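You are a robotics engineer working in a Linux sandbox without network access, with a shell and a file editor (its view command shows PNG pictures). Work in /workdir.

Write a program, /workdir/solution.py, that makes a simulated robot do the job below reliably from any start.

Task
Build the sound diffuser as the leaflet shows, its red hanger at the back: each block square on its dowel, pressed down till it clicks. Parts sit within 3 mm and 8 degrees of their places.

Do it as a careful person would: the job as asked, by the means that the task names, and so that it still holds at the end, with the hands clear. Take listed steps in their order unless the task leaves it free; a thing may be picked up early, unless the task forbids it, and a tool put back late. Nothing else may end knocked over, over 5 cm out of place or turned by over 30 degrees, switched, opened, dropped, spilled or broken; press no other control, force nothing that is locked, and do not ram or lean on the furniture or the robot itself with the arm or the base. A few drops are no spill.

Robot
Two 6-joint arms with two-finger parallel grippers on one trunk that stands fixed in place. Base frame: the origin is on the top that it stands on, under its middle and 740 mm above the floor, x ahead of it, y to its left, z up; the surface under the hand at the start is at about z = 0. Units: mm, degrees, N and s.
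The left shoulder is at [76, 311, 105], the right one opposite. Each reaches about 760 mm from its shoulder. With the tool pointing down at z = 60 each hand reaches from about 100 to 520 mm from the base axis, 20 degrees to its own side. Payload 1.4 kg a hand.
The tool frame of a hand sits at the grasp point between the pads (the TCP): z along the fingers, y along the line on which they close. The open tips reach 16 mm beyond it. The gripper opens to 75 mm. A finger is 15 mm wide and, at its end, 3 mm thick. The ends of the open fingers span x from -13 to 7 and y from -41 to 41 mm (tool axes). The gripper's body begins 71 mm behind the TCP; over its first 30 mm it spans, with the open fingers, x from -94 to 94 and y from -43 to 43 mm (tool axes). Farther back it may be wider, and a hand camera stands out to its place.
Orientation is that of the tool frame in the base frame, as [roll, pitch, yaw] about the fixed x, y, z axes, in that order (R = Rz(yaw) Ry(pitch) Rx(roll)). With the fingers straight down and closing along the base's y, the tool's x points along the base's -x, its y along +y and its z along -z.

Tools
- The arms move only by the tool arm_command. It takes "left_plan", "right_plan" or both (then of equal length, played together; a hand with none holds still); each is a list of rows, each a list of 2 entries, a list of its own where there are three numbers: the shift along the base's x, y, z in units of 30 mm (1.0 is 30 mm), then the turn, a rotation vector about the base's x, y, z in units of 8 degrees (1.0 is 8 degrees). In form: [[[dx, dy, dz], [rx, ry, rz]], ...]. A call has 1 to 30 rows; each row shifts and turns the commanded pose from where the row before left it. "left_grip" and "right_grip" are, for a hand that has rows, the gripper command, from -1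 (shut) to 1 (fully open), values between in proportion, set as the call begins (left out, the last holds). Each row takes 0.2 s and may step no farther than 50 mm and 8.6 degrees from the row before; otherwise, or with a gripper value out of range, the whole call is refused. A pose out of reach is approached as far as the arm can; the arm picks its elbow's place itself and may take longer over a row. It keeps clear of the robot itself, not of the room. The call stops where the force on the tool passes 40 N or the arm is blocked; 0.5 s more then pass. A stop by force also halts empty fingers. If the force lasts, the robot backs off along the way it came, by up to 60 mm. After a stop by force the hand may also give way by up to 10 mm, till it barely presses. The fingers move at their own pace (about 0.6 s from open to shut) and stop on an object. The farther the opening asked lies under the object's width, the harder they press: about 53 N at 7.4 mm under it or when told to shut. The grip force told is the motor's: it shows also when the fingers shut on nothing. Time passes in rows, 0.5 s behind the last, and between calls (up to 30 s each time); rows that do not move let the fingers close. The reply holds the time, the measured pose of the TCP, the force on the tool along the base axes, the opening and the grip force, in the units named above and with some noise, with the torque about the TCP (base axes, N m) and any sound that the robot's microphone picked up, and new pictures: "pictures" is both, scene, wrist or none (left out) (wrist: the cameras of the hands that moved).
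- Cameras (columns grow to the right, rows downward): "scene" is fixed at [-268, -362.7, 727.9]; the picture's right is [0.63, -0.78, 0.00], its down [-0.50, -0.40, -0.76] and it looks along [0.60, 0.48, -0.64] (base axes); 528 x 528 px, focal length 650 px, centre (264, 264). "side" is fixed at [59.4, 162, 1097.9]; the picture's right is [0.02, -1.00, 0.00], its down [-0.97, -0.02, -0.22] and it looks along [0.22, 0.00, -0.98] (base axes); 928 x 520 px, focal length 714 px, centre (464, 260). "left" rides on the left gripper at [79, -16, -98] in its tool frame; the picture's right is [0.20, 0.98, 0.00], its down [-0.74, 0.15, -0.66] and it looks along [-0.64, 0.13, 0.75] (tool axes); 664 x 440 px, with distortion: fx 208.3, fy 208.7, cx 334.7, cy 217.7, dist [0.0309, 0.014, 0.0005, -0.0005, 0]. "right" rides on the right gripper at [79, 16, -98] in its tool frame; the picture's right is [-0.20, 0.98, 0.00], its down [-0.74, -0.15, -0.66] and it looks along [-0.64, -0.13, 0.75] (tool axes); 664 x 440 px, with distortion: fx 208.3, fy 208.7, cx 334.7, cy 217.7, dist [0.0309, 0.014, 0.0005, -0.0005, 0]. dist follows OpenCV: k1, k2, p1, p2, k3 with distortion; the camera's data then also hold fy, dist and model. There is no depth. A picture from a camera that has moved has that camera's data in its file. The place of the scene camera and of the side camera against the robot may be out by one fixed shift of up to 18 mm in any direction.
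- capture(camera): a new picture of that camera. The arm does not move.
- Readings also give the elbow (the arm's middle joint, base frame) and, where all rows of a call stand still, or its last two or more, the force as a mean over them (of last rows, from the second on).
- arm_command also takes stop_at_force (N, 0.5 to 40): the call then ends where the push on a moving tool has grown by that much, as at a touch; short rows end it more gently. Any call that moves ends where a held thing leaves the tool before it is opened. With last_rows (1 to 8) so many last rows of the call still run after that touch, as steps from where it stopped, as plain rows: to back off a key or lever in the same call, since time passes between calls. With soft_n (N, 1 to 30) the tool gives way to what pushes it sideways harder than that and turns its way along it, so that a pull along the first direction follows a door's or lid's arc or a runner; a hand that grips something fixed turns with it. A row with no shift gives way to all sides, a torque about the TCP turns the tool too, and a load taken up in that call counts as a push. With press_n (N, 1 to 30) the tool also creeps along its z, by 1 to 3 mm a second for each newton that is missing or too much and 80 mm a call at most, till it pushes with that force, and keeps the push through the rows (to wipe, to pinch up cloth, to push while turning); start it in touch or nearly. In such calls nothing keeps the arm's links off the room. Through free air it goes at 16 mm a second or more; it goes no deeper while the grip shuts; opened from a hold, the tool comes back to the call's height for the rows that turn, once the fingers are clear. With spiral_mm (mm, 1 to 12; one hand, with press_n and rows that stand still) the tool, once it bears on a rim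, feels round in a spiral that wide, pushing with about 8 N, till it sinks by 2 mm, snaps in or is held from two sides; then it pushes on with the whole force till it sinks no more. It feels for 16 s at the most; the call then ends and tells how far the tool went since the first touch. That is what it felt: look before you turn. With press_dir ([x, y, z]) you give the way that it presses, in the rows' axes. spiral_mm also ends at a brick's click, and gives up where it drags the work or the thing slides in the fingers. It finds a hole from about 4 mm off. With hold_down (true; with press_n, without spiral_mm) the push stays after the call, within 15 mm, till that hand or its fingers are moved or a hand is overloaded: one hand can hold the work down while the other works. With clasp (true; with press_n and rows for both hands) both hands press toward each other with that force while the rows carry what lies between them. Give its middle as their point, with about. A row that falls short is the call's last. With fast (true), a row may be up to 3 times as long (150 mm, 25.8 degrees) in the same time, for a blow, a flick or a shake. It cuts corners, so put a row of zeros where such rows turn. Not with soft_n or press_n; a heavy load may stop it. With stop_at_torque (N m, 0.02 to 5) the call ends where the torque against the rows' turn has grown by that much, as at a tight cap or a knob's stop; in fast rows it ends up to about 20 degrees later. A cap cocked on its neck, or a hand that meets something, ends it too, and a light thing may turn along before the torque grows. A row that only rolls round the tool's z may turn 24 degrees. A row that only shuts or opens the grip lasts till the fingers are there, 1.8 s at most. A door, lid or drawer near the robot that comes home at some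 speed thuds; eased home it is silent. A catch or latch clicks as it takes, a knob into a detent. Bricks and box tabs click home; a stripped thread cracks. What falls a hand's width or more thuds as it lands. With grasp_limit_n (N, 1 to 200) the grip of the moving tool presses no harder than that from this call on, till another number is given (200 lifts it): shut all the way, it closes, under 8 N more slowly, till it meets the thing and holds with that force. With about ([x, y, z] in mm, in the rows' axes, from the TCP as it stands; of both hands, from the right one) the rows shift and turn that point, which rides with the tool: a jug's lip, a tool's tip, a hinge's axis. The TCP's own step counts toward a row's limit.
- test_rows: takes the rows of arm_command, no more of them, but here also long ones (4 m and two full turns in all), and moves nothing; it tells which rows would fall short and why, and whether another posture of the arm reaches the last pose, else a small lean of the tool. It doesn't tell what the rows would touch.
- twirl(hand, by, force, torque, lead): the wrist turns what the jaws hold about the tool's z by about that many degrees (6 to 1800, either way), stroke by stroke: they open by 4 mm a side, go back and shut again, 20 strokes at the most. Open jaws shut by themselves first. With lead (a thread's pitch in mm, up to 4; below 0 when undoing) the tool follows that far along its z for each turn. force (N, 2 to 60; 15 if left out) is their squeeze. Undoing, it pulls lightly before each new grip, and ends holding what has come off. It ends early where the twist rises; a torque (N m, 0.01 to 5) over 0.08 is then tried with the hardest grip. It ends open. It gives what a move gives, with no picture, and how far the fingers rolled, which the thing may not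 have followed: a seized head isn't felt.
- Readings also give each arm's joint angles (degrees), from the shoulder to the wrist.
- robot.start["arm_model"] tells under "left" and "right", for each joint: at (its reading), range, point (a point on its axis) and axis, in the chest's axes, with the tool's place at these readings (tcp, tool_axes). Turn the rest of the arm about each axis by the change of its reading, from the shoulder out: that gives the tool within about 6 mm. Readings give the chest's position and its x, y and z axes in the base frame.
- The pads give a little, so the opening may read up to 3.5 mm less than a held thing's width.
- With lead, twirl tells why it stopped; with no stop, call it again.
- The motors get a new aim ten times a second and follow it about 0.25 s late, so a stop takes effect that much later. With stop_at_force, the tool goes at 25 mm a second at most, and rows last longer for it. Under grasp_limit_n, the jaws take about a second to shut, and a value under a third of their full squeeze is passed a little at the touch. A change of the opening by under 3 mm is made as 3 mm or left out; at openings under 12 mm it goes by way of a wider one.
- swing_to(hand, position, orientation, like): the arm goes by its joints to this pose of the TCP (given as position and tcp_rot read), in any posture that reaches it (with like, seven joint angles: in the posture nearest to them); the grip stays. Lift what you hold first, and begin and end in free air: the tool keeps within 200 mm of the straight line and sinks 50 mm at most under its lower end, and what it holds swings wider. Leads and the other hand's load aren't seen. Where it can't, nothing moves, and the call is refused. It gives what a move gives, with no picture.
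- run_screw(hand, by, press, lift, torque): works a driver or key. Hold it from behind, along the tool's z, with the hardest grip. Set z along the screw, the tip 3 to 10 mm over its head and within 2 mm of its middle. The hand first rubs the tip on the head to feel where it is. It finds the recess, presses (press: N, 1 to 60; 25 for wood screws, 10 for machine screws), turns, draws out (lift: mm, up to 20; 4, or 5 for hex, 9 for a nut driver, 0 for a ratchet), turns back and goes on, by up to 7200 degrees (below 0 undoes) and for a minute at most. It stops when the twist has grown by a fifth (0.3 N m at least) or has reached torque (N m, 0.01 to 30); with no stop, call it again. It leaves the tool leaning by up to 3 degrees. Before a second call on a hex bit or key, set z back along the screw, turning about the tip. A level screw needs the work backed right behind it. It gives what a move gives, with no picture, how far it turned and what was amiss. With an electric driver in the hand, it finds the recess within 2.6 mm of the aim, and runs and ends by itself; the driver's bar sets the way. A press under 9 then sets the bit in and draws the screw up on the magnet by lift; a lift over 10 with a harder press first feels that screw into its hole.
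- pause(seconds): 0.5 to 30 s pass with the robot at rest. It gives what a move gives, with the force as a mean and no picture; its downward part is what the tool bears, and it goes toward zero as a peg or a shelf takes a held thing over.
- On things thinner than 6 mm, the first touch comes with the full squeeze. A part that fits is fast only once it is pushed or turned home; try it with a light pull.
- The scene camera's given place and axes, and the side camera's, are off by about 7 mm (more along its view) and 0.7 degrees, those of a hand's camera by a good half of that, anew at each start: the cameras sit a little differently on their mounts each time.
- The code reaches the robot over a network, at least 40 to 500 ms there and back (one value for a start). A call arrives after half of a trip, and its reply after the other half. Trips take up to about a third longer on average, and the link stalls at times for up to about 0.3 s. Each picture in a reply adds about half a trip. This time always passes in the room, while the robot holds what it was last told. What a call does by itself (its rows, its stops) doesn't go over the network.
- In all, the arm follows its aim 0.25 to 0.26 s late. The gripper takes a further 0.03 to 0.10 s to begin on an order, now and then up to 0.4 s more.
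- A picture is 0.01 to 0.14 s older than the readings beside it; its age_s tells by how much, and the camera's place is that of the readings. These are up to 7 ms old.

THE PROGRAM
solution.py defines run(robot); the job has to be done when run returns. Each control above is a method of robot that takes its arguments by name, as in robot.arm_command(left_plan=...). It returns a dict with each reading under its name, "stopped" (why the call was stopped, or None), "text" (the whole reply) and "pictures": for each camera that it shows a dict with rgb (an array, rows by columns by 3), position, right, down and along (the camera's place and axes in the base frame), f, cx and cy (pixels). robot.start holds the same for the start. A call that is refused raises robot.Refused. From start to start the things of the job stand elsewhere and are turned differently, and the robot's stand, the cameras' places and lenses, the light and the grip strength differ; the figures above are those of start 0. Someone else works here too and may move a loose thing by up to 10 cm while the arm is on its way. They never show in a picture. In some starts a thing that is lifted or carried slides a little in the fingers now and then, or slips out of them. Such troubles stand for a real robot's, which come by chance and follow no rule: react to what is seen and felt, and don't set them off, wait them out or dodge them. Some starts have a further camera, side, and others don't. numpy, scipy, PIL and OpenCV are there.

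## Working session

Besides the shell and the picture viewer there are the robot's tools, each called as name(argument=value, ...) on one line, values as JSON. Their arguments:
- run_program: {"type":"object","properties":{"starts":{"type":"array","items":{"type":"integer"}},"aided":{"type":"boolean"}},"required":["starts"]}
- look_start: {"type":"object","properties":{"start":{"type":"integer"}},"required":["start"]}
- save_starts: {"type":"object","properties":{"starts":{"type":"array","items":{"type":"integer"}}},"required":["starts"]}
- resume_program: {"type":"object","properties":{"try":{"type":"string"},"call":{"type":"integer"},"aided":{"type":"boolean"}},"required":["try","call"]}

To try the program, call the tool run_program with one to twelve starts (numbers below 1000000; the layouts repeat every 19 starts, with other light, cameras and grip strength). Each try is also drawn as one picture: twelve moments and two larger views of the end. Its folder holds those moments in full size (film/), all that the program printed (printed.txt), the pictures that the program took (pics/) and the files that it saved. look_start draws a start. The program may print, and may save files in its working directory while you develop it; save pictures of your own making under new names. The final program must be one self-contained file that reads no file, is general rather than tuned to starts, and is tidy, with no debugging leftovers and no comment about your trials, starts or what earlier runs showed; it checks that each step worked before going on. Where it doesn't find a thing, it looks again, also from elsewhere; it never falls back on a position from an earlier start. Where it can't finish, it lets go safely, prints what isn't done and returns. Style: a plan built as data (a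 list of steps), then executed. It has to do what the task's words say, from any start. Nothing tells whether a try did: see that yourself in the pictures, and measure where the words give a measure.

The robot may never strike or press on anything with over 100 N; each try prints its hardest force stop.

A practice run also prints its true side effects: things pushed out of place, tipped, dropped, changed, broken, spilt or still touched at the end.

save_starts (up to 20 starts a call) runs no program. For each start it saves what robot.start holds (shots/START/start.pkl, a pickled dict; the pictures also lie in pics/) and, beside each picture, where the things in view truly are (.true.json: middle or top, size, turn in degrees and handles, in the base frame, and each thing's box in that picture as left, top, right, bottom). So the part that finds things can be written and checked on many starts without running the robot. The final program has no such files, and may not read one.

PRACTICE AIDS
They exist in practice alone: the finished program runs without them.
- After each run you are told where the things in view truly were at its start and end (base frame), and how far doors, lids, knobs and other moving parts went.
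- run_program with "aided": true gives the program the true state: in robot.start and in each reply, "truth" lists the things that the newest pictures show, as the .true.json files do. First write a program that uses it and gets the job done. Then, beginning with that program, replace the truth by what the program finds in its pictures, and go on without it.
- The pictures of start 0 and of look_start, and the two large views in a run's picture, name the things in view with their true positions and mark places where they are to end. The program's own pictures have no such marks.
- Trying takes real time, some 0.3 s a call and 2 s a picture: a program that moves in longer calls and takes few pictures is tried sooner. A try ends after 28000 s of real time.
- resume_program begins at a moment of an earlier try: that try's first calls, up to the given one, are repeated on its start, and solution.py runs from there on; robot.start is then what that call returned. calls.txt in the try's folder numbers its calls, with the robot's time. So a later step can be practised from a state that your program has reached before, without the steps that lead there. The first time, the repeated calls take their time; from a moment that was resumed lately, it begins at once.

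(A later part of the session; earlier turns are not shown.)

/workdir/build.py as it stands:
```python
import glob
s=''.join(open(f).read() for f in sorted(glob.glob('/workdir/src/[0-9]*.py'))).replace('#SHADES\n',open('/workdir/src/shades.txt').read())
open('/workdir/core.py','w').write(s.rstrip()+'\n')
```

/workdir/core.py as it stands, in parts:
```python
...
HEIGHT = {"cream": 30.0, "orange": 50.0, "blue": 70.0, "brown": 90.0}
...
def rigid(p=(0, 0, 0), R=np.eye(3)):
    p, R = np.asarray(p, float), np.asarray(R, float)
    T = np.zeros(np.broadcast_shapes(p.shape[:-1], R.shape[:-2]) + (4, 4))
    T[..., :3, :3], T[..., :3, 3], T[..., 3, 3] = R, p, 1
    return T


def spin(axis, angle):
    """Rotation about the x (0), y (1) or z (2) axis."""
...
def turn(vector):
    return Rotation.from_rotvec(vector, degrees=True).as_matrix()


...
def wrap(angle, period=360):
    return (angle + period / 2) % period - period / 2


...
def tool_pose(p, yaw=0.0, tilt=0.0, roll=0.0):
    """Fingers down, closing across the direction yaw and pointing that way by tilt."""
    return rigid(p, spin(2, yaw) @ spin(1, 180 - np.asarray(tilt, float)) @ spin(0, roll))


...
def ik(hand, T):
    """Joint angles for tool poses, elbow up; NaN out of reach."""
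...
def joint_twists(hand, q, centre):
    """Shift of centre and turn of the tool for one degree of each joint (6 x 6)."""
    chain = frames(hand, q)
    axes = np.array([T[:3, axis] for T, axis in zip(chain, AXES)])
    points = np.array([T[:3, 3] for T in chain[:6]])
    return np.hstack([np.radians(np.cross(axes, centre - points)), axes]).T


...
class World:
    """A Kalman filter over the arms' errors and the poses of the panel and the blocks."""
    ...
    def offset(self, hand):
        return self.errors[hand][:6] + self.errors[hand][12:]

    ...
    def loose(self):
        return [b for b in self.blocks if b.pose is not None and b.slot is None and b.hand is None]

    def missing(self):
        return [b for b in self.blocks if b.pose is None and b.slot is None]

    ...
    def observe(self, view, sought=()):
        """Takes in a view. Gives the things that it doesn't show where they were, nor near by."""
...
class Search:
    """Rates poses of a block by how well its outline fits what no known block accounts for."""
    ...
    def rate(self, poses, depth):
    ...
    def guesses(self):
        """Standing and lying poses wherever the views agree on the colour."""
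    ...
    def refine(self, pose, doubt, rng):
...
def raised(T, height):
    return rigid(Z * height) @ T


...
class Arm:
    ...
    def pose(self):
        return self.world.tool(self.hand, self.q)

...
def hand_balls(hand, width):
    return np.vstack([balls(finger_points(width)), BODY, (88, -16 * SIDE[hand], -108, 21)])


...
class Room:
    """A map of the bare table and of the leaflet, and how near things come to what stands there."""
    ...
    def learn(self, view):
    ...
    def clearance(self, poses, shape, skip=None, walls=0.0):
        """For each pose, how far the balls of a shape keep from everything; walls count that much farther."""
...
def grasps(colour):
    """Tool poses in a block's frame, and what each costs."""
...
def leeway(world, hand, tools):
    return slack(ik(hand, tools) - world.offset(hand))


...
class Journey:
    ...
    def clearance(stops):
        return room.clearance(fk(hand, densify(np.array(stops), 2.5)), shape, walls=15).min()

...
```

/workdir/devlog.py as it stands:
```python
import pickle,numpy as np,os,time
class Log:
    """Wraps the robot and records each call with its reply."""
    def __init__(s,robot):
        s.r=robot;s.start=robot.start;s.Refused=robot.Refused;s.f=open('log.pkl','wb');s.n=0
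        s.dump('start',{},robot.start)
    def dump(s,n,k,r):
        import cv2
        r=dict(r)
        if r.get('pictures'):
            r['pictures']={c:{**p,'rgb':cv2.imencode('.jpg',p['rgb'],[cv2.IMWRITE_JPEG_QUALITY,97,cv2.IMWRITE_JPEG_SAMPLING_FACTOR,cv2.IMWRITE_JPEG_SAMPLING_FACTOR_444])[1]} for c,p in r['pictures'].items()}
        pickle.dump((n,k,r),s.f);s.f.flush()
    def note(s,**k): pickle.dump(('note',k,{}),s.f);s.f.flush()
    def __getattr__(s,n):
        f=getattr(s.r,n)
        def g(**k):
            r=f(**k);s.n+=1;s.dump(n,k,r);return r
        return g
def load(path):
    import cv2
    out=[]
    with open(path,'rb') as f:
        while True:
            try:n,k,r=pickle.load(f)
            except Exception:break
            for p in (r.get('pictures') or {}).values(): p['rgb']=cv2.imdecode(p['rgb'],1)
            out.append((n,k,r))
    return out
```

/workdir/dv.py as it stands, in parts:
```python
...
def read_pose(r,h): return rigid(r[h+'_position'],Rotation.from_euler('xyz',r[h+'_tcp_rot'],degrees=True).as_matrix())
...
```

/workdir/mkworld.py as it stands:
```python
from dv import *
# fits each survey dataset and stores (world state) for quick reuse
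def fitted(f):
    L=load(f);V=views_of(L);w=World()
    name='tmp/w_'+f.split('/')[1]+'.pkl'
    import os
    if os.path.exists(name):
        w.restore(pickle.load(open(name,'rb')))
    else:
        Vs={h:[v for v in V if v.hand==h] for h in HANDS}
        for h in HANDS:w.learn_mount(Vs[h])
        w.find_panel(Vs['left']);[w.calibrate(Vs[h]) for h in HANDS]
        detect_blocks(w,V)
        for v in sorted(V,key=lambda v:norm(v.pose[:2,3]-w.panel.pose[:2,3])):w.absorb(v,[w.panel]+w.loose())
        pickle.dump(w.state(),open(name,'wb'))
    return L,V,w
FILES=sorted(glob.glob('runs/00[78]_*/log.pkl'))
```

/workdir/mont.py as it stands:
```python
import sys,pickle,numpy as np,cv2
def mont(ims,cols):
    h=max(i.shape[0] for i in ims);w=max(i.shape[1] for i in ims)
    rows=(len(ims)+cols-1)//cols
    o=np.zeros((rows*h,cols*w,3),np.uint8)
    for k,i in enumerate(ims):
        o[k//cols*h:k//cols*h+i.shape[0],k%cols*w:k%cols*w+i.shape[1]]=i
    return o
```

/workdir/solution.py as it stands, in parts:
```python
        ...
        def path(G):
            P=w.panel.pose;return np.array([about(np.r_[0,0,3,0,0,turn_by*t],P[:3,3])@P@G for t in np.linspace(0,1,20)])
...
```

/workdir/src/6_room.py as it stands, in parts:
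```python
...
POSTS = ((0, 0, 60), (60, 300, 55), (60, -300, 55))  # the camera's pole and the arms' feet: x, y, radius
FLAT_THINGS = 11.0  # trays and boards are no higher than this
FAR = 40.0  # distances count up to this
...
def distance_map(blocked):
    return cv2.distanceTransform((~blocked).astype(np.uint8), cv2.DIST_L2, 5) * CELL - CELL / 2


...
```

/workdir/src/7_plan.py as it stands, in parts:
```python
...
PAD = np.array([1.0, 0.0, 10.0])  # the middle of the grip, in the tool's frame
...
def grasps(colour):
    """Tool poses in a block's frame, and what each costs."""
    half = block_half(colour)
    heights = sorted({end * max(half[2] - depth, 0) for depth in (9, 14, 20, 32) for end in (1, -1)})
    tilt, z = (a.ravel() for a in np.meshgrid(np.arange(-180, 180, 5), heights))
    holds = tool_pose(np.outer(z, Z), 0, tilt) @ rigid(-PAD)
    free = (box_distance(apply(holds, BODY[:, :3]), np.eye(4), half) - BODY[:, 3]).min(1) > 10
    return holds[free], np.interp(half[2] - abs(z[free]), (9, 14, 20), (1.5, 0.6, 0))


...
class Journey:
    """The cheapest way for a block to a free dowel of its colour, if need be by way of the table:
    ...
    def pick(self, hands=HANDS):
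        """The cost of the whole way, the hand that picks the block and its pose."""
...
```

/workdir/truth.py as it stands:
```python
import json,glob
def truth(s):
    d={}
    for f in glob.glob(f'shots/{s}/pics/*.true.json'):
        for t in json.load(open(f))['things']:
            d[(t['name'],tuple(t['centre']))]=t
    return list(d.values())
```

```bash
cd /workdir && cat > t21.py <<'EOF'
from mkworld import *
for f in FILES:
    L,V,w=fitted(f);room=Room(w)
    for v in V:w.observe(v);room.learn(v)
    for b in w.loose():
        if b.pose[1,3]<600 or b.colour=='orange':continue
        H,c=grasps(b.colour);T=((b.pose@QUARTERS)[None]@H[:,None]).reshape(-1,4,4);T=T[(T[:,2,2]<-.3)&(abs(T[:,2,1])<.5)]
        s=leeway(w,'left',T);s2=leeway(w,'left',raised(T,30));cl=room.clearance(T,hand_balls('left',52),b)
        print(f[8:16],b.colour,b.pose[:3,3],'axis',b.pose[:3,2]*100,'off',w.offset('left'),[ (t['centre'],t['yaw']) for t in L[0][2]['truth'] if b.colour in t['name'] and t['centre'][1]>600])
        for i in np.argsort(-np.minimum(s,cl))[:4]:print('    ',T[i,:3,3],f't{np.degrees(np.arctan2(-T[i,2,0],-T[i,2,2])):.0f}',ik('left',T[i]),round(s[i],1),round(s2[i],1),round(cl[i],1))
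EOF
python3 t21.py; python3 - <<'EOF'
import sys;sys.path.insert(0,'/workdir')
import os;os.chdir('/workdir')
from truth import truth
import numpy as np
for s in range(19):
    print(s,[(t['name'][:2],t['centre'],t['yaw']) for t in truth(s) if np.hypot(t['centre'][0]-60,abs(t['centre'][1])-300)>440 and t['centre'][1]>300])
EOF
python3 -c "
import pickle;d=pickle.load(open('/workdir/shots/0/start.pkl','rb'));print([j['range'] for j in d['arm_model']['left']['joints']] if 'joints' in d['arm_model']['left'] else d['arm_model']['left'])"
```

```text
_start0/ blue [399.6 629.5  18.2] axis [99.8 -6.7  0.4] off [-1.2  0.4 -1.   0.6  1.3  1.2] [([391.0, 628.0, 20.0], -3.0)]
     [403.5 629.2  28.2] t0 [ 40.1  64.1 -61.4  87.    0.   43.9] 1.6 -99.0 1.3
     [397.6 629.6  28.2] t0 [ 40.6  61.1 -55.6  84.1   0.   44.4] 4.4 -99.0 1.3
     [385.6 630.4  28.2] t0 [ 41.5  56.7 -47.2  80.2   0.   45.4] 8.4 -0.8 1.3
     [379.6 630.8  28.2] t0 [ 42.   54.9 -43.9  78.6   0.   45.9] 9.9 1.6 1.2
_start1/ blue [345.6 681.2  18. ] axis [93.7 35.   0.2] off [-0.6  0.3 -1.   2.   0.9 -1.4] [([344.0, 678.0, 20.0], 21.0)]
     [332.4 676.3  28. ] t0 [ 51.4  61.6 -56.5  84.8  -0.2  30.9] 5.2 -99.0 0.9
     [326.8 674.2  28. ] t0 [ 51.7  58.7 -51.   82.2  -0.2  31.2] 7.8 -3.1 0.9
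     [322.1 672.5  27.9] t0 [ 52.   56.7 -47.1  80.4  -0.2  31.6] 9.6 0.5 0.9
     [359.7 686.5  28.1] t5 [ 50.5  69.8 -73.5  89.3  -2.7  30. ] 0.8 -99.0 0.4
_start16 blue [326.1 686.6  18.2] axis [-95.5  29.7   0.2] off [ 3.4  0.2 -0.7  2.6 -1.7 -0.9] [([350.0, 672.0, 20.0], 160.0)]
     [300.3 694.6  28.3] t0 [ 64.   43.6 -23.6  69.9   0.2 -98.7] 20.2 14.2 1.3
     [307.  692.5  28.2] t-0 [ 52.6  50.7 -36.2  75.3   0.2  69.9] 15.3 8.0 1.3
     [302.2 694.   28.3] t-0 [ 53.2  50.2 -35.2  74.9   0.2  70.5] 15.7 8.6 1.2
     [305.1 693.1  28.2] t0 [ 63.4  43.8 -24.   70.    0.2 -99.3] 19.5 14.1 1.2
_start7/ blue [381.7 641.1  18. ] axis [-99.4 -11.1  -0. ] off [ 1.   0.5 -1.2  1.9  0.2  5.6] [([390.0, 628.0, 20.0], -174.0)]
     [385.7 641.5  28. ] t0 [ 43.   64.1 -61.2  86.9   0.4  36.6] 3.1 -99.0 1.3
     [379.8 640.8  28. ] t0 [ 43.4  60.8 -54.8  83.7   0.4  37.1] 6.2 -99.0 1.3
     [367.8 639.5  28. ] t0 [ 44.3  56.  -45.9  79.5   0.4  37.9] 10.4 1.6 1.3
     [361.9 638.8  28. ] t0 [ 44.7  54.1 -42.3  77.9   0.4  38.3] 12.1 4.0 1.3
0 [('br', [439.0, 539.0, 51.0], -88.0), ('bl', [391.0, 628.0, 20.0], -3.0)]
1 [('bl', [344.0, 678.0, 20.0], 21.0)]
2 [('br', [414.0, 624.0, 20.0], 171.0)]
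3 [('br', [430.0, 548.0, 51.0], -71.0)]
4 [('br', [464.0, 523.0, 22.0], -180.0)]
5 [('br', [439.0, 539.0, 51.0], -88.0), ('bl', [373.0, 625.0, 20.0], 3.0)]
6 []
7 [('br', [439.0, 539.0, 51.0], -88.0), ('bl', [390.0, 628.0, 20.0], -174.0)]
8 []
9 []
10 []
11 [('br', [425.0, 676.0, 20.0], 165.0)]
12 [('br', [429.0, 615.0, 20.0], -3.0)]
13 [('br', [439.0, 589.0, 51.0], -88.0), ('bl', [360.0, 676.0, 20.0], -163.0)]
14 []
15 []
16 [('bl', [350.0, 672.0, 20.0], 160.0)]
17 [('br', [439.0, 562.0, 20.0], -14.0)]
18 [('br', [439.0, 539.0, 51.0], -88.0), ('bl', [379.0, 614.0, 20.0], -5.0)]
{'at': [-34.69, 6.86, 0.0, 100.07, 73.62, 90.54, -33.7], 'range': [[-148.0, 173.0], [-88.0, 118.0], [0.0, 0.0], [2.0, 175.0], [-88.0, 88.0], [2.0, 178.0], [-118.0, 118.0]], 'point': [[60.0, 300.0, -40.9], [76.5, 311.4, 0.0], [76.5, 311.4, 0.0], [102.4, 329.3, 262.1], [309.5, 472.7, 248.2], [341.3, 494.8, 173.8], [308.4, 472.4, 138.9]], 'axis': [[0.0, 0.0, -1.0], [-0.5692, 0.8222, 0.0], [0.0, 0.0, 0.0], [-0.5692, 0.8222, 0.0], [-0.5692, 0.8222, 0.0], [0.8222, 0.5691, -0.0096], [0.0133, -0.0024, 0.9999]], 'slides': [False, False, False, False, False, False, False], 'tcp': [262.7, 471.9, 8.5], 'tool_axes': [[-0.9998, -0.0173, 0.0132], [-0.0173, 0.9998, 0.0026], [-0.0133, 0.0024, -0.9999]]}
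```

```bash
cd /workdir && python3 - <<'EOF'
p='/workdir/src/7_plan.py';s=open(p).read()
s=s.replace('''    holds = tool_pose(np.outer(z, Z), 0, tilt) @ rigid(-PAD)
''','''    x = -4 * np.sin(np.radians(tilt)) * (abs(wrap(tilt, 180)) > 42)
    holds = tool_pose(np.c_[x, 0 * x, z], 0, tilt) @ rigid(-PAD)
''')
open(p,'w').write(s)
p='/workdir/src/6_room.py';s=open(p).read()
s=s.replace("FLAT_THINGS = 11.0  # trays and boards are no higher than this","FLAT_THINGS = 9.0  # the height of trays and boards")
open(p,'w').write(s)
EOF
cat > t22.py <<'EOF'
from dv import *
from truth import truth
def desc(T):
    return f"({T[0,3]:.0f},{T[1,3]:.0f} t{np.degrees(np.arctan2(-T[2,0],-T[2,2])):.0f})"
for s in range(int(sys.argv[1]),19,2):
  for flipit in (0,1):
    w=World();room=Room(w);g=room.grid;T=truth(s)
    room.bare[(g[...,0]>100)&(g[...,0]<245)&(g[...,1]>-440)&(g[...,1]<740)]=1;room.bare[(g[...,0]>100)&(g[...,0]<470)&((g[...,1]>590)|(g[...,1]<-220))&(g[...,1]>-440)&(g[...,1]<740)]=1
    room.to_leaflet=distance_map((g[...,0]>490)&(g[...,1]>-80)&(g[...,1]<380))
    for t in T:
        c=t['name'].split()[0]
        if 'block' not in t['name']:continue
        m=[b for b in w.missing() if b.colour==c]
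        if not m:continue
        lying=t['centre'][2]<27 and c!='cream' and not (c=='orange' and t['tilt']<20)
        m[0].pose=rigid(t['centre'],spin(2,t['yaw']+180*flipit)@spin(1,90*lying))
    w.panel.pose=rigid((300,185,0),spin(2,-90));out=[];n=0
    if len(w.missing()):out.append(f'missing {len(w.missing())}')
    for c in HEIGHT:
        for b in sorted([b for b in w.loose() if b.colour==c],key=lambda b:b.pose[1,3]):
            J=Journey(room,b);cost,h,T=J.pick();p=b.pose[:3,3].copy();ly=abs(b.pose[2,2])<.7
            if cost>30 or (not ly and cost>11):out.append(f"{c[:2]}{'|_'[int(ly)]}{p[:2].astype(int)} c{cost:.0f}")
            n+=1+int(min(cost,40)//9)
            b.slot=J.slots[int(np.argmin([-sl[1] for sl in J.slots]))];b.pose=None
    print(s,flipit,n,out,flush=True)
EOF
export OMP_NUM_THREADS=1 OPENBLAS_NUM_THREADS=1; python3 build.py; (timeout 560 python3 t22.py 0 > tmp/o0 2>&1 & sleep 2; timeout 560 python3 t22.py 1 > tmp/o1 2>&1; wait); cat tmp/o0 tmp/o1
```

```text
0 0 23 ['missing 3']
0 1 19 ['missing 3']
2 0 19 ['missing 3', 'cr|[288 478] c11']
2 1 19 ['missing 3', 'cr|[288 478] c11']
4 0 19 ['missing 3']
4 1 21 ['missing 3']
6 0 23 ['missing 3']
6 1 20 ['missing 3']
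8 0 20 ['missing 3']
8 1 19 ['missing 3']
10 0 21 ['missing 3']
10 1 22 ['missing 3']
12 0 21 ['missing 3']
12 1 20 ['missing 3']
14 0 22 ['missing 3']
14 1 25 ['missing 3']
16 0 21 ['missing 3']
16 1 21 ['missing 3']
18 0 20 ['missing 3']
18 1 20 ['missing 3']
1 0 22 ['missing 3']
1 1 20 ['missing 3']
3 0 21 ['missing 3']
3 1 19 ['missing 3']
5 0 23 ['missing 3']
5 1 22 ['missing 3']
7 0 26 ['missing 3']
7 1 26 ['missing 3']
9 0 22 ['missing 3']
9 1 21 ['missing 3']
11 0 21 ['missing 3']
11 1 26 ['missing 3']
13 0 20 ['missing 3', 'cr|[278  39] c11']
13 1 23 ['missing 3', 'cr|[278  39] c11']
15 0 22 ['missing 3']
15 1 22 ['missing 3']
17 0 24 ['missing 3']
17 1 23 ['missing 3']
```

```bash
cd /workdir && export OMP_NUM_THREADS=1 OPENBLAS_NUM_THREADS=1 && cat > t23.py <<'EOF'
from dv import *
np.set_printoptions(precision=2)
for f in ('runs/010_start0','runs/010_start18'):
    L=load(f+'/log.pkl');cmd=read_pose(L[0][2],'left');prev=None
    for n,k,r in L[1:]:
        if n!='arm_command':continue
        for s,t in k['left_plan']:cmd=rigid(cmd[:3,3]+np.array(s)*30,turn(np.array(t)*8)@cmd[:3,:3])
        T=read_pose(r,'left')
        if r['stopped']:cmd=T
        F=np.array(r['left_wrist_force']);M=np.array(r['left_ft_torque'])
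        if F[2]>6:
            q=ik('left',T);J=joint_twists('left',q,T[:3,3]);tau=J[:3].T@F*np.degrees(1)/1000+J[3:].T@M
            print(F,M,'tau',tau,'dq',ik('left',cmd)-q,'k',-tau/np.radians(ik('left',cmd)-q))
EOF
python3 t23.py
cat > t24.py <<'EOF'
from mkworld import *
for f in FILES:
    L,V,w=fitted(f);out=[]
    for VV in (V,V[:3],V[5:8],V[9:12]):
      for c in HEIGHT:
        S=Search(w,VV,c);g=S.guesses()
        if not len(g):out.append('-');continue
        p=S.refine(g[0],[4,4,2,.01,.01,8],w.rng);out.append(f'{c[:2]}{S.rate(p[None],3.5)[0]:.2f}@{p[0,3]:.0f},{p[1,3]:.0f}')
      out.append('|')
    print(' '.join(out))
EOF
python3 t24.py
```

```text
[-2.   0.2 10. ] [ 0.08  0.09 -0.01] tau [-0.16 -1.93 -2.15  0.11 -0.04  0.03] dq [-0.38  0.55  2.2  -2.03 -0.16 -0.4 ] k [-24.1  202.87  55.86   3.17 -15.08   4.8 ]
[-3.2  0.9 17.6] [0.23 0.25 0.03] tau [-0.09 -3.28 -3.67  0.3   0.09  0.07] dq [-0.31  0.95  3.01 -3.25 -0.19 -0.33] k [-15.95 198.14  69.9    5.37  26.73  12.  ]
[-4.   1.3 21.1] [0.13 0.2  0.1 ] tau [-0.01 -4.08 -4.5   0.23  0.07 -0.02] dq [-0.35  1.56  3.31 -3.7  -0.16 -0.44] k [ -1.13 150.13  77.99   3.57  23.4   -2.78]
[-5.3  1.5 24.3] [0.34 0.24 0.09] tau [-0.1  -4.54 -4.85  0.52  0.18  0.07] dq [-0.29  2.03  3.7  -4.69 -0.19 -0.46] k [-19.44 127.9   75.19   6.35  52.94   8.85]
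[-8.6  0.6 29.2] [0.37 0.12 0.12] tau [-0.58 -5.52 -5.55  0.78 -0.08  0.01] dq [-0.26  2.86  4.19 -5.71 -0.28 -0.39] k [-130.05  110.72   75.84    7.8   -17.14    1.97]
[-1.7  0.3 12.1] [-0.02  0.13  0.01] tau [-0.1  -2.66 -2.64  0.09 -0.03  0.02] dq [-0.17  1.7   1.94 -1.38  0.98 -0.49] k [-35.87  89.5   78.1    3.92   2.05   2.47]
[-1.4  1.3 15.8] [ 0.08  0.31 -0.01] tau [ 0.14 -3.32 -3.38  0.21  0.18  0.13] dq [-0.1   2.11  2.53 -2.28  0.78 -0.54] k [ 79.04  90.43  76.45   5.4  -13.54  13.47]
[-3.8  0.4 19.8] [0.14 0.31 0.04] tau [-0.28 -4.13 -3.87  0.51 -0.02  0.09] dq [-0.08  2.7   3.19 -3.46  0.71 -0.54] k [-208.6    87.67   69.57    8.52    1.67    9.51]
[-5.5  1.2 22.8] [0.19 0.26 0.07] tau [-0.25 -4.72 -4.09  0.83  0.09  0.13] dq [-0.01  3.35  3.45 -4.24  0.56 -0.51] k [-1142.66    80.67    67.79    11.21    -8.84    14.23]
[-8.1  0.  27.1] [0.26 0.23 0.15] tau [-0.72 -5.6  -4.65  1.1  -0.13  0.05] dq [-0.01  3.97  3.79 -5.09  0.36 -0.54] k [-3089.83    80.84    70.41    12.35    20.75     5.81]
cr0.15@368,-474 or-0.11@551,13 bl0.01@563,33 br-0.01@401,426 | cr0.06@460,498 or-0.15@512,504 - br-0.05@384,435 | cr-0.06@540,92 or0.02@564,0 bl0.08@569,55 br0.14@572,13 | cr0.20@449,-467 - bl0.05@547,48 br-0.12@475,-48 |
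cr0.20@550,15 or0.13@204,-418 bl0.17@546,242 br0.12@551,231 | cr0.14@542,271 or0.20@531,191 bl0.16@534,208 br0.25@549,172 | cr0.24@544,43 or0.19@541,232 bl0.26@546,242 br0.16@536,20 | cr0.35@555,17 or0.07@490,78 bl0.10@524,116 br0.04@523,155 |
cr0.22@547,-5 or0.06@532,13 bl0.11@529,-0 br0.13@521,-1 | cr0.14@558,153 or0.06@538,97 bl0.20@545,109 br0.08@545,83 | cr0.25@518,1 or0.02@534,20 bl0.09@521,-28 br0.18@537,-2 | cr0.35@542,-37 or-0.09@293,42 bl0.15@531,1 br0.11@554,184 |
cr0.16@526,293 or0.09@242,-420 bl0.14@548,262 br0.13@547,268 | cr0.28@527,269 or0.09@537,218 bl0.16@530,234 br0.23@549,193 | cr0.26@517,138 or0.20@541,255 bl0.25@549,262 br0.15@547,52 | cr0.24@513,164 or0.06@495,98 bl0.13@532,138 br0.06@528,167 |
cr0.22@556,-17 or0.14@567,-56 bl0.03@555,-67 br0.19@216,767 | cr-0.02@448,492 or-0.07@212,751 bl-0.27@491,478 br0.19@217,769 | cr0.16@550,-40 or-0.04@562,72 bl0.08@569,-45 br0.09@551,-17 | cr0.35@554,-16 or0.19@561,-55 bl0.08@550,-70 br0.03@535,-93 |
cr0.19@553,76 or0.06@247,-467 bl0.05@560,42 br0.11@554,75 | cr0.00@375,471 or0.02@567,154 - br-0.07@527,193 | cr0.12@563,93 or0.16@565,40 bl0.11@569,29 br-0.01@369,-70 | cr0.27@558,95 or0.07@557,47 bl0.05@556,61 br-0.02@567,208 |
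```

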